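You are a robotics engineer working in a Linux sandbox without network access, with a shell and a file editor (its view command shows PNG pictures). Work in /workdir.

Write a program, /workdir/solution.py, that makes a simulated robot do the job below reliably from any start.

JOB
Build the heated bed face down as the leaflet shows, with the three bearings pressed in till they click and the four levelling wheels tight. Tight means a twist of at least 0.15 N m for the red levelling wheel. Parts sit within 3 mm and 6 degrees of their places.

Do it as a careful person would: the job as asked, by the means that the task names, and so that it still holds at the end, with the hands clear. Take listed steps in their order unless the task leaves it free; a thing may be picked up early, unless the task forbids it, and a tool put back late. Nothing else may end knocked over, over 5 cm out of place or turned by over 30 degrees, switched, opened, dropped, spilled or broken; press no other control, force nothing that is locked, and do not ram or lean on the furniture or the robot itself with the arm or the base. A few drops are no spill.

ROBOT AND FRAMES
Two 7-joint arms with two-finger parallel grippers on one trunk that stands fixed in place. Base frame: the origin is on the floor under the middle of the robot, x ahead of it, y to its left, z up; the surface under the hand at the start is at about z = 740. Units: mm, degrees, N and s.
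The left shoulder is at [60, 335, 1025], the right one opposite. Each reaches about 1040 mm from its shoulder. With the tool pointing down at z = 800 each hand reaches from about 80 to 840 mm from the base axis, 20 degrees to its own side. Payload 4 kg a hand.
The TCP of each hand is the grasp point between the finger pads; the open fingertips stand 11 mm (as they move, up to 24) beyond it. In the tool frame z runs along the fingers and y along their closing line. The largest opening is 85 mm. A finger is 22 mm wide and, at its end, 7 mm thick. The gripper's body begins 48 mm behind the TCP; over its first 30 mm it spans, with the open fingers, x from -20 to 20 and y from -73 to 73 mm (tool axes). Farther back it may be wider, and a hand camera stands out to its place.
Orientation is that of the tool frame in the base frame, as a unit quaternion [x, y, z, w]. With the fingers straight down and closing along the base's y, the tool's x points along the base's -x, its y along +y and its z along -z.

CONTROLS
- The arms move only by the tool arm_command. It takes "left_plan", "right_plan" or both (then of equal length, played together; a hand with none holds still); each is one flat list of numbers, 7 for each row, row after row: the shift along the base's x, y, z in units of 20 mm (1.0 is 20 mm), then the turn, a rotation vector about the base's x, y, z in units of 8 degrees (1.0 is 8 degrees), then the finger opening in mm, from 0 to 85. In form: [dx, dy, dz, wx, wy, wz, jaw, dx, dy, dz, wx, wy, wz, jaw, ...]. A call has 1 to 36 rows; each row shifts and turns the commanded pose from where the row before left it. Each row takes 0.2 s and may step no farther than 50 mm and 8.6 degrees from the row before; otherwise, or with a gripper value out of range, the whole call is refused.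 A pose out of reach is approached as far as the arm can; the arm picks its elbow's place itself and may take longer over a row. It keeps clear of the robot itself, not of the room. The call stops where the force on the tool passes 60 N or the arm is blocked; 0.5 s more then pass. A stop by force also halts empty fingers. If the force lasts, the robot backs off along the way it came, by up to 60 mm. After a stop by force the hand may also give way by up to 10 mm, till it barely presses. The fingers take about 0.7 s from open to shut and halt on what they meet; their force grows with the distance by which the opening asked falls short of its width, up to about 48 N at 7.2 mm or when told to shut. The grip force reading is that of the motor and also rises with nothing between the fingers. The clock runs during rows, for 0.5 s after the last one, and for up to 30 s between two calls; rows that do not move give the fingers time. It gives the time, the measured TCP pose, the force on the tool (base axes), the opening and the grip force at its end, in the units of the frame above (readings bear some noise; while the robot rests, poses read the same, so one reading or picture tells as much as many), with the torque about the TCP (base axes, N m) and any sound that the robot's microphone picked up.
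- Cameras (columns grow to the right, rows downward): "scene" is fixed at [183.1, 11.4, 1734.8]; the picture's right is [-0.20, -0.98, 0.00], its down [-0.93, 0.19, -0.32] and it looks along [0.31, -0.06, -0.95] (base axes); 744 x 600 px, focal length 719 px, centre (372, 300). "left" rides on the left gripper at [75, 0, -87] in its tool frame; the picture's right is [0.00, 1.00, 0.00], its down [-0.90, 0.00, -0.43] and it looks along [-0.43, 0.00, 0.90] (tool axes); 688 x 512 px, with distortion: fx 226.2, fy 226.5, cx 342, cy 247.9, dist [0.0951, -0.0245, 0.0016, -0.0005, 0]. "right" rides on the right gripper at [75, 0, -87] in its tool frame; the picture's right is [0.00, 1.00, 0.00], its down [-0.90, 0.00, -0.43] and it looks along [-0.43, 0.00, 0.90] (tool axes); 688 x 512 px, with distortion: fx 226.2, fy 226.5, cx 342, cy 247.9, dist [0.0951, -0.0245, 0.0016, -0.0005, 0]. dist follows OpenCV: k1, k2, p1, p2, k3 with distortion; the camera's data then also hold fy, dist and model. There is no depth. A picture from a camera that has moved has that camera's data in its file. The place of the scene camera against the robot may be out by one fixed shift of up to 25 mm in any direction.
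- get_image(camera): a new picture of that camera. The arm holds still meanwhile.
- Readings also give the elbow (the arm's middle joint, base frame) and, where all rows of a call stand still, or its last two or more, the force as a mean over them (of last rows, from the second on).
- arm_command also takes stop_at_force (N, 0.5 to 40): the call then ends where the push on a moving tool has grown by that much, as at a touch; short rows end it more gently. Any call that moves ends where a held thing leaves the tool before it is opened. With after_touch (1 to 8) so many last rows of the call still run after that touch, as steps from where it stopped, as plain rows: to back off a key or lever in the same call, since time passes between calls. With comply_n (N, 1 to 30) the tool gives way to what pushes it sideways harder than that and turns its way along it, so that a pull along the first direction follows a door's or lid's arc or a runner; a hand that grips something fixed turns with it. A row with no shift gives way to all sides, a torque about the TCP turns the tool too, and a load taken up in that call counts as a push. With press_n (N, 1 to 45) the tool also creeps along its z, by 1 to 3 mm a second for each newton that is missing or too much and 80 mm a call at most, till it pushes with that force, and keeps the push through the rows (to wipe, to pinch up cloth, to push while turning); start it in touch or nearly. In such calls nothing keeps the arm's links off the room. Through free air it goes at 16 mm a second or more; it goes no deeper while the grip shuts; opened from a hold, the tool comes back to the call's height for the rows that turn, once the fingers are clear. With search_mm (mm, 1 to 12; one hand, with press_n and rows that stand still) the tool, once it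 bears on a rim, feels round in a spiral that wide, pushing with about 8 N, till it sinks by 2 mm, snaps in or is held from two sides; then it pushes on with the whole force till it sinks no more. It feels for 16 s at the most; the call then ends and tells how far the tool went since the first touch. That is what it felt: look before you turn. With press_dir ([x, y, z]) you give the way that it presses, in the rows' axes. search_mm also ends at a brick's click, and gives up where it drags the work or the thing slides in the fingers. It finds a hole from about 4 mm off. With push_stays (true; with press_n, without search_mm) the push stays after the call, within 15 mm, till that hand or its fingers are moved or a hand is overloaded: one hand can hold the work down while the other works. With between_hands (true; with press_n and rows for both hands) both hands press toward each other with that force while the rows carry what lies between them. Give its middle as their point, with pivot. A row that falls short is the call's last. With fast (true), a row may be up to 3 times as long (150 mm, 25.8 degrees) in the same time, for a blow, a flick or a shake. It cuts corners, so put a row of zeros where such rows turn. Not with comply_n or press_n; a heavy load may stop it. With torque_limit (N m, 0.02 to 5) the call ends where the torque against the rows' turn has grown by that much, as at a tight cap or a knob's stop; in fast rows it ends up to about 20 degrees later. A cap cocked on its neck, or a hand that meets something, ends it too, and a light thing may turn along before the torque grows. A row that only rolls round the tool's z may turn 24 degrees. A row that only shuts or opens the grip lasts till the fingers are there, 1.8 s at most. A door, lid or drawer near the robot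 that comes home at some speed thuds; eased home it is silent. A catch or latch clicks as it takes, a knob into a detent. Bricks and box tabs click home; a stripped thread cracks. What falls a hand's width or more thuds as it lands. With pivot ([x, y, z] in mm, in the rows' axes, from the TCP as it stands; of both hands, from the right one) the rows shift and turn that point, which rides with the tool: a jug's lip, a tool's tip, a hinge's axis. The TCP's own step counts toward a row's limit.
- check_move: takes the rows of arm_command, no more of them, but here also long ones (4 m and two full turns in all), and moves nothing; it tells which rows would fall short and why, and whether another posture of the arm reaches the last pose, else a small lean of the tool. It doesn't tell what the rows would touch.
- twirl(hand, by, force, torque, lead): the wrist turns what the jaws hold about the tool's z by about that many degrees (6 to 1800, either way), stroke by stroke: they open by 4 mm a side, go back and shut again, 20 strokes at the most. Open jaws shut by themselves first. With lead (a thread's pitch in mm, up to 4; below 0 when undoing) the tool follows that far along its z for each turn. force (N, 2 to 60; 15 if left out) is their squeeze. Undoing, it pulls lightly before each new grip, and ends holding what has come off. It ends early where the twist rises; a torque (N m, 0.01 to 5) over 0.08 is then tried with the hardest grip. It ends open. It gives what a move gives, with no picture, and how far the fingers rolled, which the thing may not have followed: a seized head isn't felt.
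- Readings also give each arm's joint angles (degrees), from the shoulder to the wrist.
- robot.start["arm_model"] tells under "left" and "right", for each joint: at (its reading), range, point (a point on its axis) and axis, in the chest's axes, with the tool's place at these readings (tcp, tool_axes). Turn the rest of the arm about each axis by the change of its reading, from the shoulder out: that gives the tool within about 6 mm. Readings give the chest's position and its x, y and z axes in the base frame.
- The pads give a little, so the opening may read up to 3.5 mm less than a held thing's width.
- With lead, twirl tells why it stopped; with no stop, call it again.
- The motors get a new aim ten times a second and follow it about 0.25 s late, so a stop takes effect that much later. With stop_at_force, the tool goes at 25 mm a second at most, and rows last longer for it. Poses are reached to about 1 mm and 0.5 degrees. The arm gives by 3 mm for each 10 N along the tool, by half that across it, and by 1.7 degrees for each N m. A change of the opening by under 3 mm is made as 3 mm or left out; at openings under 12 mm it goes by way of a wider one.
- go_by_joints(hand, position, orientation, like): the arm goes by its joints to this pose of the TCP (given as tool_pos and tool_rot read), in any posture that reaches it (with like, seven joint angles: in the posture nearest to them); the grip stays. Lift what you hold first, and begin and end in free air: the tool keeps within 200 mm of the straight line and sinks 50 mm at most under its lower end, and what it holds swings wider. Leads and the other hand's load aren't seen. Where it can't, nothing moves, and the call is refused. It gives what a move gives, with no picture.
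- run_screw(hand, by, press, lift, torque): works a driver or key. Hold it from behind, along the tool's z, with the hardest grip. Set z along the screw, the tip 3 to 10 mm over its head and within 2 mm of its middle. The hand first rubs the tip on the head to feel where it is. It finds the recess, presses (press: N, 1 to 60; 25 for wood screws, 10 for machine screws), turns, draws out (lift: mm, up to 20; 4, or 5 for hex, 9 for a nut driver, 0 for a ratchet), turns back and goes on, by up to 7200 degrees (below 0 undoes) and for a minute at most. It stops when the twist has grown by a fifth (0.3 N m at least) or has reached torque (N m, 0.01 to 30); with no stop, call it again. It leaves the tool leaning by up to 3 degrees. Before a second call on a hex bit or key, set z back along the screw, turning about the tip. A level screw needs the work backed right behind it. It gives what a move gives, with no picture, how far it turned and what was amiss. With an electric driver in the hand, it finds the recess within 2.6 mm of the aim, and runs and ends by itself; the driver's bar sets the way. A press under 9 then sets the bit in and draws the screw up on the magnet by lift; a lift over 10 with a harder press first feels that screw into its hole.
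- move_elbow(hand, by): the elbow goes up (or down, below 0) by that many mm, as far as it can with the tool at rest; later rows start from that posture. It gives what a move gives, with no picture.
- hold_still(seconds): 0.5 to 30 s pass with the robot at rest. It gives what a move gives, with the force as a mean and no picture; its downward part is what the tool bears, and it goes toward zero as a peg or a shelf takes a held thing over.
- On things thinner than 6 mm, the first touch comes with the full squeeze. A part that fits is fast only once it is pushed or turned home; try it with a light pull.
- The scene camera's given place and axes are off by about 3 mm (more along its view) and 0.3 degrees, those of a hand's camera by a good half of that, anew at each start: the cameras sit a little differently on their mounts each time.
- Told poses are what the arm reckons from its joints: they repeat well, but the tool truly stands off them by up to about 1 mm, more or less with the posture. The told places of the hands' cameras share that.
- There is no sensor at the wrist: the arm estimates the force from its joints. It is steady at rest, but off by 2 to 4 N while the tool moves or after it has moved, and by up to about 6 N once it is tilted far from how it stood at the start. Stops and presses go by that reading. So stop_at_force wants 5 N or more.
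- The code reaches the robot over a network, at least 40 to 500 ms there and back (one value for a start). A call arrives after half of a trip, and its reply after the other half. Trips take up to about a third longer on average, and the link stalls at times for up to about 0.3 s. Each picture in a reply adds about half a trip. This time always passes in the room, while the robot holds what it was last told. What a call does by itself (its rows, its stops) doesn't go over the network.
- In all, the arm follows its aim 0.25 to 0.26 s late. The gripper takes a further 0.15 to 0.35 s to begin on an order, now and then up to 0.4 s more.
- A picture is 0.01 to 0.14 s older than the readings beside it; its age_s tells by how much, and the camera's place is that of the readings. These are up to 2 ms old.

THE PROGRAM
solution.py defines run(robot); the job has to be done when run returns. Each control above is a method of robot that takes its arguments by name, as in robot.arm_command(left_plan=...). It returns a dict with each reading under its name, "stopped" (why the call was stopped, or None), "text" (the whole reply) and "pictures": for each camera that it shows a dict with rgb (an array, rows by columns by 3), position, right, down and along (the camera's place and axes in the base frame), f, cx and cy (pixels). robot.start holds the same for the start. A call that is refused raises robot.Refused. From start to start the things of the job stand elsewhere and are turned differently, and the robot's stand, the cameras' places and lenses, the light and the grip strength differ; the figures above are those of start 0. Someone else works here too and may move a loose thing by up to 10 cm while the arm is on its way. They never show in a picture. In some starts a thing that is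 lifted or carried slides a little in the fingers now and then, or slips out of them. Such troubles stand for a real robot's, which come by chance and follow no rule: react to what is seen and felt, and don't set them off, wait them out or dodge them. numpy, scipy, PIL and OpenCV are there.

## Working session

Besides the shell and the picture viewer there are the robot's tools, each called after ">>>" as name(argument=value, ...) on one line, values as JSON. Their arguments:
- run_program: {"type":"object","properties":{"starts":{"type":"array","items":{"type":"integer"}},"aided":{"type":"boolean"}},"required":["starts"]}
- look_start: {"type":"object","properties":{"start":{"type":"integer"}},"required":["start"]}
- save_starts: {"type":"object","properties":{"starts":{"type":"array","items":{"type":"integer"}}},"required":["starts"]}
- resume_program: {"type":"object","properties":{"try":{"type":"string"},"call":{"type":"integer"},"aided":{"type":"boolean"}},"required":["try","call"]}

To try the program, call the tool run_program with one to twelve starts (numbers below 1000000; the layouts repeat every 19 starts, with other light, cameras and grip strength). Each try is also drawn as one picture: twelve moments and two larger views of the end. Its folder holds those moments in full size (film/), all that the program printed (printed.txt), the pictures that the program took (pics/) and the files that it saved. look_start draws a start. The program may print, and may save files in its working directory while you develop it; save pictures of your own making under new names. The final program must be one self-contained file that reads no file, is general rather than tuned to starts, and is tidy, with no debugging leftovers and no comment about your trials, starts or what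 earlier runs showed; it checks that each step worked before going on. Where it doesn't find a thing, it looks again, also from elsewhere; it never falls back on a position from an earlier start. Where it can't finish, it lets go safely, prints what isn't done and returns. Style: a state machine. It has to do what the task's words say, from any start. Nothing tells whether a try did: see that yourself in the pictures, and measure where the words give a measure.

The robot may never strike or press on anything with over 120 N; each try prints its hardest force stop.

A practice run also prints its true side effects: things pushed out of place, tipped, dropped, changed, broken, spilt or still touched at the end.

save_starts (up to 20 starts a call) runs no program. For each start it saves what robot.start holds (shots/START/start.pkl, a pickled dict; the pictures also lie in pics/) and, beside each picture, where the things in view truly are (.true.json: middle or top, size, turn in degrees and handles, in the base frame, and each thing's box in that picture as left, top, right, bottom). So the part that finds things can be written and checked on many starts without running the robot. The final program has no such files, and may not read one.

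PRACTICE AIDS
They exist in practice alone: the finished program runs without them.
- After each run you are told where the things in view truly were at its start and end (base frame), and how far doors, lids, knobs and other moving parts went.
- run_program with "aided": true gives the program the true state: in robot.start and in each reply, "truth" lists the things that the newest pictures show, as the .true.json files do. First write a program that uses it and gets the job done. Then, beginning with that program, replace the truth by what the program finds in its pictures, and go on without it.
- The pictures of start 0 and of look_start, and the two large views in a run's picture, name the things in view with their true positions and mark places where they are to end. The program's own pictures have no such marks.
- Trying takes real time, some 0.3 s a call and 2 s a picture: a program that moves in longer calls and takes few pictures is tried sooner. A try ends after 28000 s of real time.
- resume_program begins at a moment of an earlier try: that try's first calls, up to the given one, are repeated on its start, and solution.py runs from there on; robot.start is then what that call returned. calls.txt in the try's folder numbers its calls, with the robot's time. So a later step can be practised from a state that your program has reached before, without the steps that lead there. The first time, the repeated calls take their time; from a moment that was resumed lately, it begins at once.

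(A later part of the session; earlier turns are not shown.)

```bash
cd /workdir/dev; cat p4_arm.py p5_bench.py
```

```text
# ---------------------------------------------------------------- arms

WRIST_BACK = 309.5
ARM_SPAN = 722.0
ROLL_RANGE = (0.0, 335.0)
CRUISE = BENCH + 82.0


class Stance:
    """A tool pose as a place, an unwrapped yaw and a lean (a turn about a level axis)."""

    def __init__(self, p, yaw, lean=(0.0, 0.0, 0.0)):
        self.p, self.yaw, self.lean = np.array(p, float), float(yaw), np.array(lean, float)

    @property
    def pose(self):
        return Pose(self.p, turn(self.lean) @ spin(self.yaw) @ TOOL_DOWN)

    def shifted(self, shift):
        return Stance(self.p + shift, self.yaw, self.lean)

    def at(self, z):
        return Stance(at_height(self.p, z), self.yaw, self.lean)

    def toward(self, other, part):
        return Stance(self.p + (other.p - self.p) * part, self.yaw + (other.yaw - self.yaw) * part,
                      self.lean + (other.lean - self.lean) * part)

    @staticmethod
    def of(pose, near_yaw):
        lean = lean_of(-pose.R[:, 2])
        yaw = bearing_of((turn(-lean) @ pose.R @ TOOL_DOWN)[:, 0])
        return Stance(pose.p, near_yaw + wrap(yaw - near_yaw), lean)


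class Arm:
    """One arm: keeps the commanded pose, plays paths and takes pictures."""

    def __init__(self, robot, name):
        self.robot, self.name = robot, name
        self.side = 1 if name == "left" else -1
        self.shoulder = np.array(robot.start["chest position"], float) + [60.0, 335.0 * self.side, 0.0]
        self.mount = np.zeros(6)
        self.gains = None
        self.load, self.as_gripped, self.parked = None, None, False
        self.bias, self.looks = np.zeros(3), 0
        self.jaw, self.clicks = 85.0, 0
        self.read(robot.start)
        self.aim = self.measured

    def read(self, reply):
        self.reply = reply
        self.width = float(reply[self.name + "_grip_width"])
        self.force = np.array(reply[self.name + "_force"], float)
        self.twist = float(reply[self.name + "_ft_torque"][2])
        self.clicks += any("heard" in line and ("snap" in line or "click" in line) for line in reply["text"].splitlines())
        self.reading = np.array(reply[self.name + "_tool_pos"], float)
        pose = Pose(self.reading + self.bias, Rotation.from_quat(reply[self.name + "_tool_rot"]).as_matrix())
        forearm = bearing_of(pose([0, 0, -WRIST_BACK]) - reply[self.name + "_elbow"])
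        self.measured = Stance.of(pose, forearm + self.side * (180 - reply[self.name + "_joint angles"][6]))

    @property
    def pose(self):
        return self.measured.pose

    def spare_reach(self, p, lean=(0.0, 0.0, 0.0)):
        """How much farther the arm could stretch with the tool over that place, high enough to travel."""
        return ARM_SPAN - np.linalg.norm(at_height(p, max(p[2], CRUISE)) + turn(lean) @ UP * WRIST_BACK - self.shoulder)

    def yaw_range(self, p):
        """The least and the greatest yaw that the wrist can take at that place."""
        out = bearing_of(np.asarray(p) - self.shoulder)
        return sorted(out + self.side * roll for roll in ROLL_RANGE)

    def stance_for(self, pose):
        """The tool pose as a stance whose yaw is as near to the wrist's range as whole turns can bring it."""
        return Stance.of(pose, np.mean(self.yaw_range(pose.p)))

    def can_take(self, stance):
        low, high = self.yaw_range(stance.p)
        return self.spare_reach(stance.p, stance.lean) > 5 and low + 5 <= stance.yaw <= high - 5

    def send(self, rows, goal, **options):
        reply = self.robot.arm_command(**{self.name + "_plan": [float(x) for row in rows for x in row]}, **options)
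        self.read(reply)
        miss = self.measured.p - goal.p
        if reply["stopped"] or "press_n" in options or np.linalg.norm(miss) > 4.0:
            self.aim = self.measured
        else:
            self.aim = goal if options else goal.toward(self.measured, 0.2)
        return reply

    def move(self, *goals, jaw=None, step=45.0, rest=0, **options):
        """Goes through the stances in straight lines; tells whether the path was played to its end."""
        if jaw is not None:
            self.jaw = float(np.clip(jaw, 0, 85))
        path = [self.aim]
        for goal in goals:
            start = path[-1]
            swing = np.hypot(goal.yaw - start.yaw, np.linalg.norm(goal.lean - start.lean))
            n = int(max(1, np.ceil(np.linalg.norm(goal.p - start.p) / step), np.ceil(swing / 8.0)))
            path += [start.toward(goal, (k + 1) / n) for k in range(n)]
        path += [path[-1]] * rest
        rows = [np.r_[(b.p - a.p) / 20, turn_vector(b.pose.R @ a.pose.R.T) / 8, self.jaw] for a, b in zip(path, path[1:])]
        for first in range(0, len(rows), 36):
            last = min(first + 36, len(rows))
            if self.send(rows[first:last], path[last], **options)["stopped"]:
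                return False
        return np.linalg.norm(self.measured.p - path[-1].p) < 8.0

    def roll(self, by, lead=0.0, **options):
        """Turns the upright tool, following a thread of that lead; tells whether it went all the way."""
        n, climb = int(abs(by) // 23.5) + 1, lead * by / 360
        rows = [[0, 0, climb / n / 20, 0, 0, by / n / 8, self.jaw]] * n
        return not self.send(rows, Stance(self.aim.p + climb * UP, self.aim.yaw + by), **options)["stopped"]

    def grip(self, jaw):
        self.jaw = float(np.clip(jaw, 0, 85))
        self.send([[0] * 6 + [self.jaw]], self.aim)
        return self.width

    def look(self):
        picture = self.robot.get_image(camera=self.name)["pictures"][self.name]
        if self.gains is None:
            self.gains = white_balance(picture["rgb"])
        view = View(picture, self.width, self.mount, self.gains)
        self.looks += 1
        change = (view.tool.p - self.reading - self.bias) / min(self.looks, 12)
        self.bias = self.bias + change
        self.aim, self.measured = self.aim.shifted(change), self.measured.shifted(change)
        return view


# ---------------------------------------------------------------- what lies where

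CELL = 2.0
CHART_CORNER = np.array([180.0, -660.0])
CHART_SHAPE = (660, 420)
HUB = np.array([540.0, 0.0, BENCH])
HUB_RADIUS = 170.0


class Setback(Exception):
    """A step did not work out; it may be tried again after another look."""


def cells_of(points):
    return (np.asarray(points)[..., :2] - CHART_CORNER) / CELL


def cell_index(points):
    cells = np.clip(np.round(cells_of(points)).astype(int), 0, np.array(CHART_SHAPE[::-1]) - 1)
    return cells[..., 1], cells[..., 0]


def footprints(solids):
    return filled([cells_of(solid) for solid in solids], CHART_SHAPE)


def distance_from(mask):
    return np.minimum(cv2.distanceTransform((~mask).view(np.uint8), cv2.DIST_L2, 3), 1000) * CELL


def outline_of(points):
    return cv2.convexHull(np.asarray(points)[:, :2].astype(np.float32))


class Relief:
    """For each place and height over the bench: how far it is, sideways, from anything that stands as high."""

    def __init__(self, solids):
        heights = np.zeros(CHART_SHAPE)
        for solid in sorted(solids, key=lambda solid: solid[:, 2].max()):
            heights[footprints([solid])] = solid[:, 2].max() - BENCH
        self.gaps = np.stack([distance_from(heights > level) for level in np.arange(0, 64, 2.0)])

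    def clearance(self, points):
        levels = np.clip((points[:, 2] - BENCH - 0.5) // 2, 0, len(self.gaps) - 1).astype(int)
        return float(self.gaps[(levels, *cell_index(points))].min())


class Thing:
    """One part. Its place is in the frame of its base (a hand, the plate, the tray), or else in the robot's."""

    def __init__(self, shape, place, base=None):
        self.shape, self.place, self.base = shape, place, base
        self.seen_in, self.astray = None, False
        self.searches, self.missed_at = 0, []

    @property
    def pose(self):
        return self.base.pose * self.place if self.base else self.place

    def bodies(self):
        return [self.pose(body) for body in self.shape.bodies]

    def rest_on(self, base, pose):
        self.base, self.place = base, base.pose.inverse() * pose if base else pose

    def lose(self):
        """It is somewhere near its last place, but nobody knows where or which side up."""
        self.rest_on(None, self.pose.levelled(BENCH))
        self.shape, self.astray = self.shape.upright, True

    def odds(self, place):
        """How likely it is to lie there: near its last place, and not where it was sought in vain."""
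        return np.exp(-apart(place, self.pose.p) / 400) * 0.6 ** sum(apart(place, missed) < 12 for missed in self.missed_at)


def plate_zone(pose, margin):
    """The room that the plate and its bracket take up."""
    edge = 75 + margin
    return [pose(box(-edge, edge, -edge, edge, 0, 0)), pose(box(-82 - margin, -42 + margin, 70, 100 + margin, 0, 0))]


class Bench:
    """What is known about the things on the bench."""

    def __init__(self):
        self.plate, self.things, self.fitted = None, [], {}
        self.mat = np.zeros(CHART_SHAPE, bool)
        self.off_mat = np.zeros(CHART_SHAPE, np.float32)

    def loose(self, shape=None):
        return [thing for thing in self.things
                if shape in (None, thing.shape.upright) and thing not in self.fitted.values() and not isinstance(thing.base, Arm)]

    def astray(self):
        return [thing for thing in self.things if thing.astray]

    def lies_well(self, thing):
        """Whether it stands upright on the bench itself, clear of the other things."""
        others = footprints([body for other in self.things + [self.plate] if other is not thing for body in other.bodies()])
        level = not thing.shape.tipped and not thing.pose.lean.any() and thing.pose.p[2] == BENCH
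        return level and not (grown(others, 2) & footprints(thing.bodies())).any()

    def open_seats(self, seats):
        return [seat for seat in seats if seat not in self.fitted]

    def relief(self, without=None):
        things = [thing for thing in self.things + [self.plate] if thing is not without and not isinstance(thing.base, Arm)]
        return Relief([body for thing in things for body in thing.bodies()])

    def masked(self, view, things):
        """The pixels that these things, and whatever the hands hold, fill in the picture."""
        things = list(things) + [thing for thing in self.things if isinstance(thing.base, Arm)]
        return view.cover([body for thing in things for body in thing.bodies()], 2)

    def built(self):
        return [self.plate, *self.fitted.values()]

    def chart_mat(self, views):
        """Marks where the pictures show the cutting mat: nothing tall stands there."""
        grid = np.stack(np.meshgrid(np.arange(CHART_SHAPE[1]), np.arange(CHART_SHAPE[0])), -1) * CELL + CHART_CORNER
        grid = np.dstack([grid, np.full(CHART_SHAPE, BENCH)])
        for view in views:
            pixels = view.project(grid)
            near = np.linalg.norm(grid - view.camera.p, axis=2) < 480
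            self.mat |= (view.sample(view.layer("mat"), pixels) > 0.5) & view.open_to(pixels) & near
        under = grown(footprints([body for thing in self.things + [self.plate] for body in thing.bodies()]), 6)
        self.mat = grown(shrunk(self.mat | under, 3), 3)
        self.off_mat = distance_from(grown(shrunk(self.mat, 35), 35))

    def take_stock(self, views):
        """Finds the plate and all loose parts in the pictures; gives the names of what is missing."""
        if self.fitted:
            missing = [] if any(self.see_plate(view) for view in views) else [PLATE.name]
        else:
            poses = vote(views, PLATE, HUB + [80, 0, 0], 320, [view.hidden for view in views])
            if not poses:
                return [PLATE.name]
            missing, self.plate = [], Thing(PLATE, poses[0])
        masks = [self.masked(view, self.built()) for view in views]
        for shape in LOOSE_SHAPES:
            things = self.loose(shape)
            wanted = shape.count - sum(thing.shape is shape and thing not in things for thing in self.things)
            poses = vote(views, shape, HUB + [80, 0, 0], 480, masks)[:wanted] if wanted else []
            missing += [shape.name] * (wanted - len(poses))
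            while things and poses:
                thing, pose = min(itertools.product(things, poses), key=lambda pair: apart(pair[0].pose.p, pair[1].p))
                things.remove(thing)
                poses.remove(pose)
                thing.shape, thing.astray = shape, False
                thing.rest_on(None, like(pose, thing.pose, shape))
            for thing in things if shape.grip else []:
                thing.lose()
            for pose in poses:
                self.things.append(Thing(shape, pose))
                if shape is TRAY:
                    self.things += [Thing(BEARING, pocket, self.things[-1]) for pocket in TRAY_POCKETS]
        self.chart_mat(views)
        return missing

    def observe(self, view):
        """Brings the loose things near the camera up to date; one may have been moved since it was last seen."""
        hidden = self.masked(view, self.built())
        strays = []
        for thing in self.loose():
            if thing.base is None and thing.shape is not BEARING and not thing.astray and apart(thing.pose.p, view.camera.p) < 240:
                sighting = judged(view, thing.shape, thing.pose, hidden)
                if sighting.merit > 0.45:
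                    thing.place, thing.seen_in = sighting.pose, view
                else:
                    strays.append(thing)
        for thing in strays:
            others = [other for other in self.loose(thing.shape) if other is not thing]
            for sighting in search(view, thing.shape, hidden, thing.pose.p, 130):
                if sighting.merit > 0.45 and all(apart(sighting.pose.p, other.pose.p) > 14 for other in others):
                    dbg('  stray', thing.shape.name, thing.pose.p, '->', sighting.pose.p, sighting.merit)
                    thing.place, thing.seen_in = like(sighting.pose, thing.pose, thing.shape), view
                    break

    def silhouettes(self, views, shape):
        """The part's colour in the pictures, without its known fellows and the screws."""
        whites = [body for other in self.things if other.shape in (CARRIAGE, TRAY) for body in other.bodies()]
        fellows = [other for other in self.things if other.shape is shape and not other.astray]
        sheet, *screws = self.plate.bodies()
        for view in views if shape.colour in ("pale", "grey") else []:
            cells = cell_index(view.ground(np.stack(np.meshgrid(*map(np.arange, view.size)), -1), BENCH))
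            wood = (self.off_mat[cells] > 0) & (shape.colour == "pale")
            view.single_out(shape.colour, view.cover([sheet], 2), view.cover(whites, 2) | wood)
        return Silhouettes(shape, views, [self.masked(view, fellows) | view.cover(screws, 1) for view in views], self.floor)

    def floor(self, points):
        """The height of the plate, or of the bench beside it."""
        return BENCH + PLATE_TOP * (np.abs(self.plate.pose.inverse()(points)[..., :2]).max(-1) < PLATE.high[0])

    def homes(self, shape):
        """The poses into which a falling part is guided: its open seats, and the tray's pockets."""
        pockets = [tray.pose * pocket for tray in self.loose(TRAY) for pocket in TRAY_POCKETS if shape is BEARING]
        return pockets + [self.plate.pose * seat.place for seat in self.open_seats(SEATS) if seat.shape is shape and shape is not PAD]

    def fit_plate(self, view, guess, hidden):
        """Fits the plate's print and edges, leaving out what the parts on it would hide."""
        for reaches in ((6, 4, 2.5), (2.5, 1.5)):
            on_it = [guess(thing.place(body)) for thing in self.things if thing.base is self.plate for body in thing.shape.bodies]
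            sighting = fit(view, PLATE, guess, (6, 6, 1.0, 0.05, 0.05, 5), reaches, hidden | view.cover(on_it, 2))
            guess = sighting.pose.levelled(BENCH)
        dbg('  plate', sighting.pose.p, 'moved', sighting.pose.p - self.plate.pose.p, 'yaw %.2f %.2f' % (sighting.pose.yaw, sighting.pose.yaw - self.plate.pose.yaw), 'sup %.2f' % sighting.support, sighting.count, sighting.spread[[0, 1, 2, 5]])
        return sighting

    def see_plate(self, view, hidden=None):
        """Follows the plate from where it last lay; gives its pose as this picture shows it, or None."""
        before = self.plate.pose
        hidden = self.masked(view, []) | (view.hidden if hidden is None else hidden)
        sighting = self.fit_plate(view, before, hidden)
        if sighting.support < 0.7:
            guesses = guess_by_marks(view, PLATE, before.p, 130, before.yaw + np.arange(-60, 61, 3.0), hidden, BENCH)
            sighting = max((self.fit_plate(view, guess, hidden) for guess in guesses), key=lambda s: s.support ** 3 * s.count)
            if sighting.support < 0.88 or sighting.count < 90:
                return None
        if sighting.count < 40 or sighting.spread[:2].max() > 0.6:
            return None
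        self.plate.place = sighting.pose.levelled(BENCH)
        return sighting.pose

    def see_seat(self, view, plate, seat):
        """Where a part has to go. The holders are the carriage's, which has a little play on the screws."""
        if seat.shape is not BEARING:
            return plate * seat.place
        hidden = self.masked(view, [thing for thing in self.things if thing.shape is BEARING])
        sighting = fit(view, CARRIAGE, plate * CARRIAGE_SEAT.place, (0.6, 0.6, 0.2, 0.01, 0.01, 0.4), (2.5, 1.5), hidden)
        dbg('  carriage', (plate.inverse() * sighting.pose).p, wrap(sighting.pose.yaw - plate.yaw), sighting.support, sighting.count)
        return sighting.pose * CARRIAGE_SEAT.place.inverse() * seat.place


def like(pose, earlier, shape):
    """Of the poses that look the same, the one turned least from an earlier one."""
    return min((pose * Pose([0, 0, 0], spin(angle)) for angle in shape.turns()), key=lambda p: abs(wrap(p.yaw - earlier.yaw)))
```

```bash
cd /workdir/dev; cat p6_plan.py p8_job.py
```

```text
# ---------------------------------------------------------------- choosing grasps and places

RIGHTING_LEANS = (-20.0, 55.0)


class Grasp:
    """A way to take a part: the tool's yaw against the part's, a lean about the fingers' closing line, a slide
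    along the part, and a skew that the closing fingers take out by turning the part."""

    def __init__(self, shape, yaw, lean=0.0, along=0.0, skew=0.0):
        self.shape, self.yaw, self.lean, self.along, self.skew = shape, yaw, lean, along, skew
        self.opening = 85.0 if skew else shape.grip.opening
        self.awkwardness = abs(lean - RIGHTING_LEANS[0] * shape.tipped) / 8 + abs(along) / 15 + abs(skew) / 6

    def stance(self, arm, pose):
        yaw = (pose.yaw if self.shape.period else 0.0) + self.yaw
        lean = turn(self.lean * heading(yaw + self.skew + 90))
        tip = spin(pose.yaw) @ self.shape.grip.tip + self.along * heading(yaw)
        tip[2] = max(tip[2], 2 + 11 * abs(np.sin(np.radians(self.lean))))
        tool = Pose(tip + lean @ UP * finger_reach(self.shape.grip.width), lean @ spin(yaw + self.skew) @ TOOL_DOWN)
        return arm.stance_for(Pose(pose.p, turn(pose.lean)) * tool)


def all_grasps(shape, leaning):
    if shape.tipped:
        return [Grasp(shape, yaw, lean, -4.0) for yaw in shape.grip.turns for lean in (0, -10, -20, -30)]
    leans = (0, 10, -10, 17, -17, 24, -24, 30, -30, 36, -36) if leaning else (0,)
    slides = (0, 15, -15, 30, -30) if leaning and shape is PAD else (0,)
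    skews = (0, 15, -15, 28, -28, 40, -40) if leaning and shape is PAD else (0,)
    return [Grasp(shape, *way) for way in itertools.product(shape.grip.turns, leans, slides, skews)]


def stance_cost(bench, relief, arm, stance, opening):
    """How ill a stance suits: near other things, off the mat, or at the end of the arm's reach."""
    if not arm.can_take(stance):
        return np.inf
    points = stance.pose(gripper_points(round(opening)))
    clearance = relief.clearance(points)
    return (6 * ramp(clearance, 4, 0) + ramp(clearance, 14, 0) + bench.off_mat[cell_index(points)].max() / 50
            + 6 * ramp(points[:, 2].min() - BENCH, 0, -3) + 1.5 * ramp(arm.spare_reach(stance.p, stance.lean), 35, 5))


def ranked_grasps(bench, arm, thing, leaning=False):
    """The grasps by which this arm can take the thing, with their costs, the best first."""
    relief = bench.relief(without=thing)
    ranked = []
    for grasp in all_grasps(thing.shape, leaning):
        stance = grasp.stance(arm, thing.pose)
        cost = stance_cost(bench, relief, arm, stance, grasp.opening) + grasp.awkwardness
        behind = thing.shape is BRACKET and grasp.yaw < 0
        ranked.append((cost + abs(stance.yaw - arm.aim.yaw) / 600 + 1.5 * behind, grasp))
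    return sorted((entry for entry in ranked if entry[0] < np.inf), key=lambda entry: entry[0])


def landing(arm, held, target, angle):
    """The stance that brings a held part to the target, turned by the angle about its own upright axis."""
    return arm.stance_for(target * Pose([0, 0, 0], spin(angle)) * held.inverse())


def best_landing(bench, relief, arm, shape, held, seat):
    """The cost and angle of the best landing on a seat; the camera should see as much of the plate as it can."""
    options = []
    for angle in shape.turns():
        stance = landing(arm, held, bench.plate.pose * seat.place, angle)
        cost = stance_cost(bench, relief, arm, stance, shape.grip.width + 8)
        options.append((cost + apart(stance.pose(CAMERA_AT), bench.plate.pose.p) / 60, angle))
    return min(options)


def best_delivery(bench, arms, seats):
    """The cheapest way to take a loose part straight to one of the seats: (arm, thing, grasp, seat), or None."""
    relief, options = bench.relief(), []
    for arm in arms:
        for thing in bench.loose():
            fitting = [seat for seat in seats if seat.shape is thing.shape]
            for cost, grasp in ranked_grasps(bench, arm, thing)[:2 if thing.shape.period else 1] if fitting else []:
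                held = grasp.stance(arm, thing.pose).pose.inverse() * thing.pose
                for seat in fitting:
                    shared = all(other.spare_reach(bench.plate.pose(seat.place.p)) > 10 for other in arms)
                    total = cost + best_landing(bench, relief, arm, thing.shape, held, seat)[0] + arm.parked + 2 * shared
                    options.append((total, (arm, thing, grasp, seat)))
    cost, delivery = min(options, key=lambda option: option[0], default=(np.inf, None))
    return delivery if cost < np.inf else None


def setting_down(thing, yaw):
    """The tool's pose that sets its load down on the hub: level, or swung upright if it had tipped over."""
    R = spin(yaw) @ thing.place.R.T
    if thing.shape.tipped:
        R = turn(RIGHTING_LEANS[1] * heading(yaw + 90)) @ spin(yaw) @ TOOL_DOWN
    load = thing.place(np.vstack(thing.shape.bodies)) @ R.T
    return Pose(HUB - at_height(load.mean(0), load[:, 2].min()), R)


def free_spot(bench, arms, arm, keep_free):
    """The stance at which the arm can set its load down on free mat, in reach of a hand that can fit it."""
    thing, relief, opening = arm.load, bench.relief(), round(arm.load.shape.grip.opening)
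    taken = footprints([body for other in bench.things + [bench.plate] if other is not thing for body in other.bodies()])
    room = distance_from(taken | footprints(keep_free) | ~bench.mat)
    seats = [bench.plate.pose(seat.place.p) for seat in bench.open_seats(SEATS) if seat.shape is thing.shape.upright]
    served = {other: sum(other.spare_reach(seat) > 10 for seat in seats) / max(len(seats), 1) for other in arms}
    spots = HUB + list(itertools.product(np.arange(-200, 201, 10.0), np.arange(-300, 301, 10.0), [0.0]))
    spots = np.array([spot for spot in spots if arm.spare_reach(spot) > 25])
    unhandy = [4 * (1 - max(served[other] for other in arms if other.spare_reach(spot) > 25)) + apart(spot, thing.pose.p) / 150
               for spot in spots]
    outward, (row, column), options = unit((spots - arm.shoulder) * [1, 1, 0]), cell_index(HUB), []
    for yaw in range(0, 360, 15):
        tool = setting_down(thing, yaw)
        solids = [tool(thing.place(body)) for body in thing.shape.bodies] + [tool(solid) for solid in gripper_solids(opening)]
        shadow = footprints([solid for solid in solids if solid[:, 2].min() < BENCH + 15])
        margins = cv2.erode(room, shadow[row - 55:row + 56, column - 55:column + 56].astype(np.uint8))[cell_index(spots)]
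        # The wrist takes the steep lean of a righting only sideways.
        costs = unhandy + 4 * ramp(margins, 22, 2) + 12 * (margins < 2) + thing.shape.tipped * 20 * ramp(abs(outward @ heading(yaw)), 0.2, 0.6)
        for k in np.argsort(costs)[:12]:
            stance = arm.stance_for(tool.moved(spots[k] - HUB))
            options.append((costs[k] + stance_cost(bench, relief, arm, stance, opening) + abs(stance.yaw - arm.aim.yaw) / 200, stance))
    cost, stance = min(options, key=lambda option: option[0])
    dbg('  spot cost', cost)
    if cost == np.inf:
        raise Setback("there is no free spot on the mat")
    return stance


def in_the_way(bench, goal):
    """The loose things that the plate would meet on its way to the goal, or lie too close to there."""
    sweep = np.vstack([plate_zone(pose, 7)[0] for pose in (bench.plate.pose, goal)])
    zones = [outline_of(zone) for zone in [sweep] + plate_zone(goal, 14)]
    outlines = {thing: outline_of(np.vstack(thing.bodies())) for thing in bench.loose() if thing.base is None}
    return [thing for thing, shape in outlines.items() if any(cv2.intersectConvexConvex(shape, zone)[0] > 1 for zone in zones)]


def holding_stance(arm, plate, out, swing, flip, lean):
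    """Shut fingertips on the middle of the plate's edge that faces out, the hand leaning away from the plate."""
    away = plate.yaw + out + swing
    tilt = turn(lean * heading(away + 90))
    tip = plate((60.5 + abs(swing) / 10) * heading(out) + (PLATE_TOP + 7 * np.sin(np.radians(lean))) * UP)
    return arm.stance_for(Pose(tip + tilt @ UP * finger_reach(0), tilt @ spin(away + flip) @ TOOL_DOWN))


def best_holding(bench, relief, arms, plate, seat, current=None):
    """The cost and the way (hand and stance) of holding the plate while the other hand turns this seat's wheel."""
    wheel, options = plate(seat.place.p), []
    for (holder, worker), *way in itertools.product((arms, arms[::-1]), (0, 90, 180, 270), (0, 25, -25), (90, -90), (30, 22)):
        out, swing, _, lean = way
        if worker.spare_reach(wheel) > 5 and heading(out) @ seat.place.p < 0:
            stance = holding_stance(holder, plate, *way)
            one = np.linspace(stance.pose([0, 0, -WRIST_BACK]), holder.shoulder, 30)[:, :2]
            gap = np.linalg.norm(one[:, None] - np.linspace(wheel, worker.shoulder, 30)[:, :2], axis=2).min()
            cost = (stance_cost(bench, relief, holder, stance, 0) + 8 * ramp(gap, 260, 120) + ramp(worker.spare_reach(wheel), 25, 5)
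                    + 0.3 * (lean < 30) + abs(swing) / 60)
            options.append((cost - ((holder, *way) == current), (holder, *way)))
    return min(options, key=lambda option: option[0], default=(np.inf, None))


def workplace(bench, arms):
    """Where the plate is best worked on: all its seats in reach, and few parts to be moved or handed over."""
    plate, options = bench.plate.pose, []
    takers = {thing: [arm for arm in arms if arm.spare_reach(thing.pose.p) > 10]
              or [max(arms, key=lambda arm: arm.spare_reach(thing.pose.p))] for thing in bench.loose() if thing.shape is not TRAY}
    spots = [plate.p] + [HUB + offset for offset in itertools.product(np.arange(-70, 101, 10.0), np.arange(-120, 141, 10.0), [0.0])]
    for spot in spots:
        goal = Pose(spot, plate.R)
        spare = {seat: {arm: arm.spare_reach(goal(seat.place(seat.shape.grip.tip))) for arm in arms} for seat in SEATS}
        if min(max(reach.values()) for reach in spare.values()) < 25:
            continue
        cost = apart(spot, plate.p) / 200 + 0.5 * (spot is not spots[0])
        for thing, hands in takers.items():
            strain = np.mean([ramp(max(spare[seat][arm] for arm in hands), 30, 12) for seat in SEATS if seat.shape is thing.shape])
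            cost += strain * {BEARING: 4, CARRIAGE: 4}.get(thing.shape, 1)
        cost += sum({TRAY: 50, CARRIAGE: 4}.get(thing.shape, 1) for thing in in_the_way(bench, goal))
        options.append((cost, goal))
    relief, least, best = Relief([body for tray in bench.loose(TRAY) for body in tray.bodies()]), np.inf, plate
    for cost, goal in sorted(options, key=lambda option: option[0])[:60]:
        if cost < least:
            cost += max(best_holding(bench, relief, arms, goal, seat)[0] for seat in WHEEL_SEATS)
            least, best = (cost, goal) if cost < least else (least, best)
    return best


# ---------------------------------------------------------------- the job

SURVEY = [[(500, 210, 985, 0), (670, 210, 985, 0)], [(440, 120, 950, 40), (600, 60, 930, 90), (690, 160, 920, 10)]]
MOST_SETBACKS = 12
MOST_STEPS = 150
CALIBRATION = [(25, 70, 45, 0), (95, 35, -45, 0), (165, 85, 0, 45), (235, 70, -45, 0), (305, 35, 45, 15)]


class Builder:
    """The state machine. Each state does one piece of work, checks it, and gives the state that comes next."""

    def __init__(self, robot):
        self.robot = robot
        self.bench = Bench()
        self.hands = Hands(robot, self.bench)
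        self.arms = self.hands.arms
        self.tight = set()
        self.step, self.setbacks = None, 0

    def run(self):
        state = self.start
        state = resumed(self, state)  # dbg(
        for _ in range(MOST_STEPS):
            if state not in (self.empty_hands, self.recover, self.look_again, self.retrieve):
                self.step = state
            checkpoint(self, state)  # dbg(
            try:
                state = state()
            except Moved as moved:
                dbg('MOVED', moved)
                state = self.empty_hands
            except (Setback, self.robot.Refused) as trouble:
                print("Setback:", trouble)
                dbg('SETBACK', trouble)
                self.setbacks += 1
                state = self.recover
            if state is None or self.setbacks > MOST_SETBACKS:
                break
        self.withdraw()

    def start(self):
        for arm in self.arms:
            self.hands.go(arm, self.hands.parking(arm))
            arm.parked = True
        return self.survey

    def look_round(self):
        """Takes stock of the bench; gives the names of the things that are not seen standing there."""
        views = []
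        for tour in SURVEY:
            for arm in self.arms:
                for x, y, z, yaw in tour:
                    self.hands.travel(arm, Stance([x, y * arm.side, z], yaw * arm.side), jaw=85)
                    views.append(arm.look())
            missing = self.bench.take_stock(views)
            dbg('STOCK', missing, [(t.shape.name, t.pose.p[:2].round().tolist()) for t in self.bench.loose()])
            if not missing:
                break
        return missing

    def survey(self):
        missing = self.look_round()
        if missing:
            raise Setback("not found: " + ", ".join(missing))
        return self.make_room

    def make_room(self):
        """Draws the plate to where the hands can work on it, after clearing its way."""
        goal = workplace(self.bench, self.arms)
        blocking = [thing for thing in in_the_way(self.bench, goal) if thing.shape.grip]
        dbg('ROOM', self.bench.plate.pose.p, goal.p, [t.shape.name for t in blocking])
        if blocking:
            sweep = np.vstack([plate_zone(pose, 8)[0] for pose in (self.bench.plate.pose, goal)])
            self.hands.set_aside(blocking[0], [sweep] + plate_zone(goal, 10))
        elif apart(goal.p, self.bench.plate.pose.p) > 8:
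            self.hands.drag_plate(goal)
        else:
            return self.lay_pads if self.bench.fitted else self.calibrate_cameras
        return self.make_room

    def calibrate_cameras(self):
        for arm in sorted(self.arms, key=lambda arm: arm.parked):
            centre, views = self.bench.plate.pose.p, []
            for roll, ahead, aside, higher in CALIBRATION:
                yaw = bearing_of(centre - arm.shoulder) + arm.side * roll
                p = at_height(centre + heading(yaw) * ahead + heading(yaw + 90) * aside, CRUISE + higher)
                p = p + unit(at_height(arm.shoulder - p, 0)) * max(0.0, 20 - arm.spare_reach(p))
                self.hands.travel(arm, inward(Stance(p, yaw), arm), jaw=85)
                views.append(arm.look())
                self.hands.see_plate(arm, views[-1])
            mount, pose, support = calibrate(views, self.bench.plate.pose)
            dbg('MOUNT', arm.name, mount, pose.p, pose.yaw, support)
            if support < 0.7 or np.abs(mount[:3]).max() > 7:
                raise Setback("the pictures of the plate do not agree")
            arm.mount, self.bench.plate.place = mount, pose
        return self.lay_pads

    def fit_one(self, seats, then):
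        """Fits one more part to these seats, or first brings it within reach; goes on when all are filled."""
        seats = self.bench.open_seats(seats)
        if not seats:
            return then
        delivery = best_delivery(self.bench, self.arms, seats)
        if delivery:
            arm, thing, grasp, seat = delivery
            self.hands.pick(arm, thing, grasp)
            self.hands.fit_part(arm, seat)
        elif all(arm.spare_reach(self.bench.plate.pose(seats[0].place.p)) < 15 for arm in self.arms):
            return self.make_room
        else:
            thing = min(self.bench.loose(seats[0].shape), key=lambda thing: apart(thing.pose.p, HUB))
            self.hands.set_aside(thing, plate_zone(self.bench.plate.pose, 10))
        return self.step

    def lay_pads(self):
        return self.fit_one(PAD_SEATS, then=self.hang_bracket)

    def hang_bracket(self):
        return self.fit_one([BRACKET_SEAT], then=self.stack_spacers)

    def stack_spacers(self):
        return self.fit_one(SPACER_SEATS, then=self.lower_carriage)

    def lower_carriage(self):
        return self.fit_one([CARRIAGE_SEAT], then=self.press_bearings)

    def press_bearings(self):
        return self.fit_one(BEARING_SEATS, then=self.start_wheels)

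    def start_wheels(self):
        return self.fit_one(WHEEL_SEATS, then=self.clamp_bracket)

    def pin_plate(self, seats):
        """Has one hand hold the plate; gives the other hand and the one of these seats that it is to work on."""
        relief = Relief([body for thing in self.bench.loose() for body in thing.bodies()])
        options = [(*best_holding(self.bench, relief, self.arms, self.bench.plate.pose, seat, self.hands.holding), seat) for seat in seats]
        cost, way, seat = min(options, key=lambda option: option[0])
        dbg('  holding cost', cost)
        if cost == np.inf:
            raise Setback("the hands cannot both reach the plate")
        if way != self.hands.holding:
            self.hands.hold_plate(*way)
        return self.hands.other(self.hands.holder), seat

    def clamp_bracket(self):
        """The bracket swings freely until its wheel is tight, so that wheel comes first, and a look at the bracket."""
        arm, seat = self.pin_plate(WHEEL_SEATS[:1])
        if seat not in self.tight:
            self.hands.tighten_wheel(arm, seat)
            self.tight.add(seat)
        if abs(self.hands.bracket_skew(arm)) < 3.2:
            return self.tighten_wheels
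        self.tight.remove(seat)
        self.hands.loosen_wheel(arm, seat)
        return self.square_bracket

    def square_bracket(self):
        tail = self.bench.fitted[BRACKET_SEAT].pose(BRACKET_TAIL)
        arm = max(self.arms, key=lambda arm: min(arm.spare_reach(tail), 30) - 20 * (arm is self.hands.holder))
        if arm is self.hands.holder:
            self.hands.let_plate_go()
        self.setbacks += 1
        for _ in range(3):
            if abs(self.hands.bracket_skew(arm)) < 2:
                break
            self.hands.swing_bracket(arm)
        return self.clamp_bracket

    def tighten_wheels(self):
        seats = [seat for seat in WHEEL_SEATS if seat not in self.tight]
        if not seats:
            return None
        arm, seat = self.pin_plate(seats)
        self.hands.tighten_wheel(arm, seat)
        self.tight.add(seat)
        return self.tighten_wheels

    def empty_hands(self):
        for arm in self.arms:
            if arm.load:
                self.hands.put_down(arm, plate_zone(self.bench.plate.pose, 10))
        return self.retrieve

    def recover(self):
        self.hands.let_plate_go()
        self.empty_hands()
        return self.retrieve if self.bench.astray() else self.look_again

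    def look_again(self):
        self.look_round()
        return self.retrieve

    def retrieve(self):
        """Finds a part that has fallen or was knocked, and stands it on free mat unless it lies well."""
        if not self.bench.astray():
            return self.step
        thing = self.bench.astray()[0]
        if not self.hands.locate(thing):
            self.setbacks += 1
            return self.look_again
        if self.hands.fell_home(thing):
            return self.retrieve
        handy = thing.shape is BEARING and any(cost < 4 for arm in self.arms for cost, _ in ranked_grasps(self.bench, arm, thing))
        if handy or self.bench.lies_well(thing):
            thing.astray = False
        else:
            self.hands.set_aside(thing, plate_zone(self.bench.plate.pose, 10))
        return self.retrieve

    def withdraw(self):
        """Lets go of everything, takes the hands away and says what is not done."""
        steps = [self.hands.let_plate_go, self.empty_hands] + [functools.partial(self.hands.park, arm) for arm in self.arms]
        for step in steps:
            try:
                step()
            except (Moved, Setback, self.robot.Refused) as trouble:
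                print("While withdrawing:", trouble)
        undone = [f"a {seat.shape.name} is not fitted" for seat in self.bench.open_seats(SEATS)]
        undone += ["a wheel is not tight" for seat in WHEEL_SEATS if seat not in self.tight]
        print("Not done: " + "; ".join(undone) if undone else "The heated bed is built.")


def run(robot):
    robot = Log(robot)  # dbg(
    Builder(robot).run()
```

```bash
cd /workdir/dev; sed -n 1,290p p7_hands.py
```

```text
# ---------------------------------------------------------------- what the hands can do

SQUEEZE = 8.0
WHEEL_OPENING = 50.0
WHEEL_TWIST = 0.36
STROKE = 319.0
BRACKET_TAIL = np.array([0.0, 37.0, 9.0])
PROBES = [np.zeros(3)] * 2 + [radius * heading(angle) for radius, first, step in ((0.8, 0, 60), (1.6, 0, 45))
                              for angle in sorted(np.arange(first, 360, step), key=lambda a: a % 180)]


class Moved(Exception):
    """A thing is not where it was planned for; the step has to be planned anew."""


def inward(stance, arm):
    """The nearest stance over the middle of the mat, where the hand can turn without meeting anything tall."""
    offset = at_height(stance.p - HUB, 0)
    p = stance.p - offset * max(0.0, 1 - HUB_RADIUS / max(np.linalg.norm(offset), 1.0))
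    return Stance(p, np.clip(stance.yaw, *arm.yaw_range(p)), stance.lean)


class Hands:
    """The two arms and the moves that they make on the bench."""

    def __init__(self, robot, bench):
        self.robot, self.bench = robot, bench
        self.arms = [Arm(robot, "left"), Arm(robot, "right")]
        self.holder = self.holding = None

    def other(self, arm):
        return self.arms[arm is self.arms[0]]

    # ---- getting about

    def move(self, arm, *goals, **options):
        """Like Arm.move, but a load that has left the fingers is a setback."""
        arrived = arm.move(*goals, **options)
        if arm.load and (arm.width < arm.jaw + 2.5 or "left the tool" in str(arm.reply["stopped"])):
            self.give_up(arm, arm.load, "slipped out of the fingers")
        return arrived

    def give_up(self, arm, thing, why):
        """Opens the fingers on a thing that has to be looked for again."""
        arm.load = None
        thing.lose()
        arm.grip(max(arm.jaw, arm.width + 12))
        raise Setback(f"the {thing.shape.name} {why}")

    def go(self, arm, *goals, **options):
        if not self.move(arm, *goals, **options):
            raise Setback(f"the {arm.name} arm was stopped on its way")

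    def rise(self, arm, jaw=None):
        self.go(arm, arm.aim.at(max(arm.aim.p[2], CRUISE)), step=20, jaw=jaw)

    def travel(self, arm, goal, jaw=None):
        """Lifts clear of everything, crosses by the middle of the mat and comes down to the goal."""
        if self.other(arm) is not self.holder:
            self.park(self.other(arm))
        arm.parked = False
        self.cross(arm, goal, jaw)

    def cross(self, arm, goal, jaw=None):
        if arm.aim.p[2] < CRUISE - 3:
            self.rise(arm)
        start, above = arm.aim, goal.at(max(goal.p[2], CRUISE))
        path = [above]
        if apart(start.p, goal.p) > 130 or abs(start.yaw - goal.yaw) > 25:
            path = [inward(start, arm), inward(above, arm), above]
        self.go(arm, *path, jaw=jaw)
        if goal.p[2] < above.p[2]:
            self.go(arm, goal, step=15)

    def parking(self, arm):
        return Stance([400.0, 420.0 * arm.side, 1060.0], 30.0 * arm.side)

    def park(self, arm):
        if not arm.parked:
            self.cross(arm, self.parking(arm))
            arm.parked = True

    def steer(self, arm, goal):
        """Brings the tool over the goal as closely as the arm can."""
        self.go(arm, goal, step=10)
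        for _ in range(3):
            miss = at_height(arm.measured.p - goal.p, 0)
            if np.linalg.norm(miss) < 0.35:
                break
            self.go(arm, arm.aim.shifted(-miss))

    def lookout(self, arm, stance):
        """Above the stance, with the camera as nearly over that place as the arm and the room allow."""
        for shift in (50, 25):
            above = stance.at(CRUISE).shifted(heading(stance.yaw) * shift)
            if not stance.lean.round().any() and arm.can_take(above) and self.bench.off_mat[cell_index(above.p)] < 10:
                return above
        return stance.at(CRUISE)

    # ---- looking

    def see_plate(self, arm, view):
        """The plate's pose as this hand sees it; if it is not found, the hand looks again from higher up."""
        for height in (0, 60, 130):
            if height:
                self.go(arm, inward(arm.aim.at(CRUISE + height), arm))
                view = arm.look()
            hidden = view.hidden
            if self.holder and self.holder is not arm:
                hidden = hidden | view.cover([self.holder.pose(solid) for solid in gripper_solids(0.0)], 4)
            pose = self.bench.see_plate(view, hidden)
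            if pose:
                return pose
        raise Setback("the plate is not to be seen")

    def find(self, arm, thing):
        """Looks at a loose thing from where the hand is, and from higher up if it is not there."""
        subject, before = thing.base or thing, thing.pose
        for height in (0, 110):
            if height:
                self.go(arm, inward(arm.aim.at(CRUISE + height), arm))
            view = arm.look()
            self.bench.observe(view)
            if subject.seen_in is view:
                dbg('  found', thing.shape.name, thing.pose.p, 'shift', thing.pose.p - before.p, 'yaw %.1f' % thing.pose.yaw)
                if height or apart(thing.pose.p, before.p) > 12 or abs(wrap(thing.pose.yaw - before.yaw)) > 10:
                    raise Moved(thing.shape.name)
                return
        if subject is thing:
            thing.lose()
        raise Setback(f"the {subject.shape.name} is not where it was")

    def over_mat(self, arm, stance):
        """The stance, drawn toward the hub as far as the arm's reach and the mat's edge ask."""
        for part in np.linspace(0, 1, 16):
            nearer = stance.shifted(part * at_height(HUB - stance.p, 0))
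            if arm.can_take(nearer) and self.bench.off_mat[cell_index(nearer.p)] < 10:
                break
        return nearer

    def look_from_all_sides(self, site, height):
        tours = []
        for arm in self.arms:
            for yaw in np.linspace(*arm.yaw_range(site), 14)[1:-1]:
                wished = [Stance(at_height(site + ahead * heading(yaw) + aside * heading(yaw + 90), CRUISE + height), yaw)
                          for ahead, aside in np.array([(-60, 70), (-60, -70), (55, -60), (55, 60)]) * (1 + height / 250) + (60, 0)]
                tour = [self.over_mat(arm, stance) for stance in wished]
                cost = sum(apart(a.p, b.p) for a, b in zip(wished, tour)) + abs(yaw - arm.aim.yaw) / 4 + 60 * arm.parked
                tours.append((cost if all(map(arm.can_take, tour)) else np.inf, arm, tour))
        _, arm, tour = min(tours, key=lambda option: option[0])
        self.travel(arm, tour[0], jaw=85)
        views = [arm.look()]
        for stance in tour[1:]:
            self.go(arm, stance)
            views.append(arm.look())
        return views

    def locate(self, thing):
        """Looks for a thing that is astray, first from high up and then closely; tells whether it was found."""
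        shape = thing.shape.upright
        site = thing.pose.p + 120 * (thing.searches > 1) * heading(137 * thing.searches)
        for height, radius in ((110, 200), (0, 28)):
            views = self.look_from_all_sides(site, height)
            for view in views[:2] if apart(site, self.bench.plate.pose.p) < 150 else []:
                self.bench.see_plate(view)
            finds = self.bench.silhouettes(views, shape).finds(site, radius, self.bench.homes(shape))
            finds = [(merit * thing.odds(pose.p), rest, pose) for merit, rest, pose in finds if merit > (0.15 if height else 0.2)]
            dbg('LOCATE', thing.shape.name, height, site, 'match %.2f' % max([f[0] for f in finds], default=0), [(t['centre'], t['yaw'], t['tilt']) for t in self.robot.truth or [] if thing.shape.name in t['name']])
            if not finds:
                thing.searches += 1
                thing.missed_at += [site] * (height == 0)
                return False
            _, rest, pose = max(finds, key=lambda find: find[0])
            site = rest.middle(pose)
        if np.linalg.norm(pose.lean) < 8:
            pose = Pose(site - spin(pose.yaw) @ (rest.low + rest.high) / 2, spin(pose.yaw))
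            pose = pose.levelled(BENCH if site[2] - rest.height / 2 < BENCH + 2 else pose.p[2])
        thing.shape, thing.searches = rest, 0
        thing.rest_on(None, pose)
        return True

    def see_load(self, arm, view, freedom):
        """The load's place in the tool's frame, as fitted to the picture."""
        sighting = fit(view, arm.load.shape, view.tool * arm.load.place, freedom, (4, 3, 2, 1.5), frame=view.tool.R)
        return view.tool.inverse() * sighting.pose, sighting.support

    # ---- taking and leaving

    def pick(self, arm, thing, grasp, exactly=True):
        shape = thing.shape
        dbg('PICK', shape.name, arm.name, thing.pose.p, 'grasp', grasp.yaw, grasp.lean, grasp.along, grasp.skew)
        self.travel(arm, self.lookout(arm, grasp.stance(arm, thing.pose)), jaw=grasp.opening)
        if not thing.astray and (shape is not BEARING or thing.base):
            self.find(arm, thing)
        stance = grasp.stance(arm, thing.pose)
        self.go(arm, stance.at(max(stance.p[2] + 30, BENCH + 68)), step=25)
        self.move(arm, stance, step=5, stop_at_force=10)
        if arm.measured.p[2] - stance.p[2] > (max(2.5, shape.height - shape.grip.tip[2] - 6) if thing.astray else 2.5):
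            self.give_up(arm, thing, "cannot be reached round")
        width = arm.grip(shape.grip.width - SQUEEZE)
        if not shape.grip.width - 4.5 < width < (80 if grasp.skew else shape.grip.width + 2.5):
            thing.missed_at.append(thing.pose.p)
            self.give_up(arm, thing, "is not between the fingers")
        arm.load, thing.missed_at = thing, []
        thing.rest_on(arm, thing.pose)
        if exactly and shape is not BEARING:
            self.see_grip(arm, arm.look())
        self.rise(arm)
        if exactly and shape is BEARING:
            thing.place, support = self.see_load(arm, arm.look(), (2, 0.01, 0.01, 0.01, 0.01, 0.01))
            dbg('  bearing held', thing.place.p, support)
            thing.place.p[1] = 0.0
            arm.as_gripped = thing.place

    def see_grip(self, arm, view):
        """Closing fingers centre and straighten a part; along them, the look from above still has a say."""
        thing = arm.load
        seen, support = self.see_load(arm, view, (1.5, 2, 0.01, 0.01, 0.01, 3 if thing.shape.period else 0.01))
        dbg('  grip w', arm.width, 'held', thing.place.p, seen.p, 'turn', turn_vector(seen.R @ thing.place.R.T), 'sup %.2f' % support)
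        if abs(seen.p[0] - thing.place.p[0]) > 3.0 or support < 0.4:
            self.give_up(arm, thing, "does not sit well in the fingers")
        arm.as_gripped = seen
        thing.place = Pose([0.3 * thing.place.p[0] + 0.7 * seen.p[0], seen.p[1], thing.place.p[2]], seen.R)

    def release(self, arm, base, pose, by=8.0):
        thing, arm.load = arm.load, None
        arm.grip(max(arm.width, thing.shape.grip.width) + by)
        thing.rest_on(base, pose)
        return thing

    def put_down(self, arm, keep_free):
        """Sets the load down on free mat. One that had tipped over rocks upright when it is let go; a bearing may roll."""
        stance = free_spot(self.bench, self.arms, arm, keep_free)
        dbg('PUT DOWN', arm.load.shape.name, stance.p, stance.yaw, stance.lean)
        self.travel(arm, stance.shifted(24 * UP))
        if self.move(arm, stance.shifted(8 * UP), step=5, stop_at_force=8):
            self.move(arm, stance.shifted(-3 * UP), step=2, stop_at_force=6)
        dbg('  down', arm.measured.p - stance.p, arm.reply[arm.name + '_joint angles'])
        thing = self.release(arm, None, arm.load.pose.levelled(BENCH), by=12)
        thing.astray = False
        if thing.shape.tipped or thing.shape is BEARING:
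            thing.lose()
        self.rise(arm)

    def set_aside(self, thing, keep_free):
        """Carries a thing that is in the way, or out of upright reach, to a better spot."""
        options = [(cost + 0.5 * arm.parked, arm, grasp) for arm in self.arms
                   for cost, grasp in ranked_grasps(self.bench, arm, thing, leaning=True)[:1]]
        if not options:
            raise Setback(f"no hand reaches the {thing.shape.name}")
        _, arm, grasp = min(options, key=lambda option: option[0])
        self.pick(arm, thing, grasp, exactly=False)
        self.put_down(arm, keep_free)

    def drag_plate(self, goal):
        """Pinches one of the plate's screws and slides the plate over the mat."""
        plate, options = self.bench.plate, []
        relief = Relief([body for thing in self.bench.loose() for body in thing.bodies()])
        height = 28 if self.bench.fitted else 9
        bare = [screw for screw, seat in zip(SCREWS, WHEEL_SEATS) if seat not in self.bench.fitted]
        for arm, screw, yaw in itertools.product(self.arms, bare, range(0, 360, 30)):
            ends = [arm.stance_for(Pose(pose(screw) + (height + finger_reach(5)) * UP, spin(yaw) @ TOOL_DOWN)) for pose in (plate.pose, goal)]
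            cost = sum(stance_cost(self.bench, relief, arm, stance, 26) for stance in ends) + abs(ends[0].yaw - ends[1].yaw)
            ahead = np.dot(unit(plate.pose(screw) - plate.pose.p), unit(goal.p - plate.pose.p))
            options.append((cost - ahead + 0.5 * arm.parked + apart(ends[0].pose(CAMERA_AT), plate.pose.p) / 100, arm, screw, ends[0]))
        cost, arm, screw, stance = min(options, key=lambda option: option[0])
        if cost == np.inf:
            raise Setback("no hand reaches a screw of the plate")
        dbg('DRAG', arm.name, screw, stance.p, stance.yaw, 'to', goal.p)
        self.travel(arm, stance.at(CRUISE), jaw=26)
        pose = self.see_plate(arm, arm.look())
        if apart(pose(screw), stance.p) > 12:
            raise Moved(PLATE.name)
        stance = Stance(at_height(pose(screw), stance.p[2]), stance.yaw)
        self.go(arm, stance.at(CRUISE))
        self.go(arm, stance, step=5, stop_at_force=10)
        arm.grip(0)
        self.move(arm, Stance(at_height(goal(screw), stance.p[2]), stance.yaw), step=5, stop_at_force=12)
        plate.place = plate.place.moved(at_height(arm.measured.p - stance.p, 0))
        arm.grip(22)
        self.rise(arm)
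        self.see_plate(arm, arm.look())

    # ---- fitting parts

    def follow_load(self, arm, view):
        """A load may slide down in the fingers; the picture tells by how much since it was gripped."""
        thing = arm.load
```

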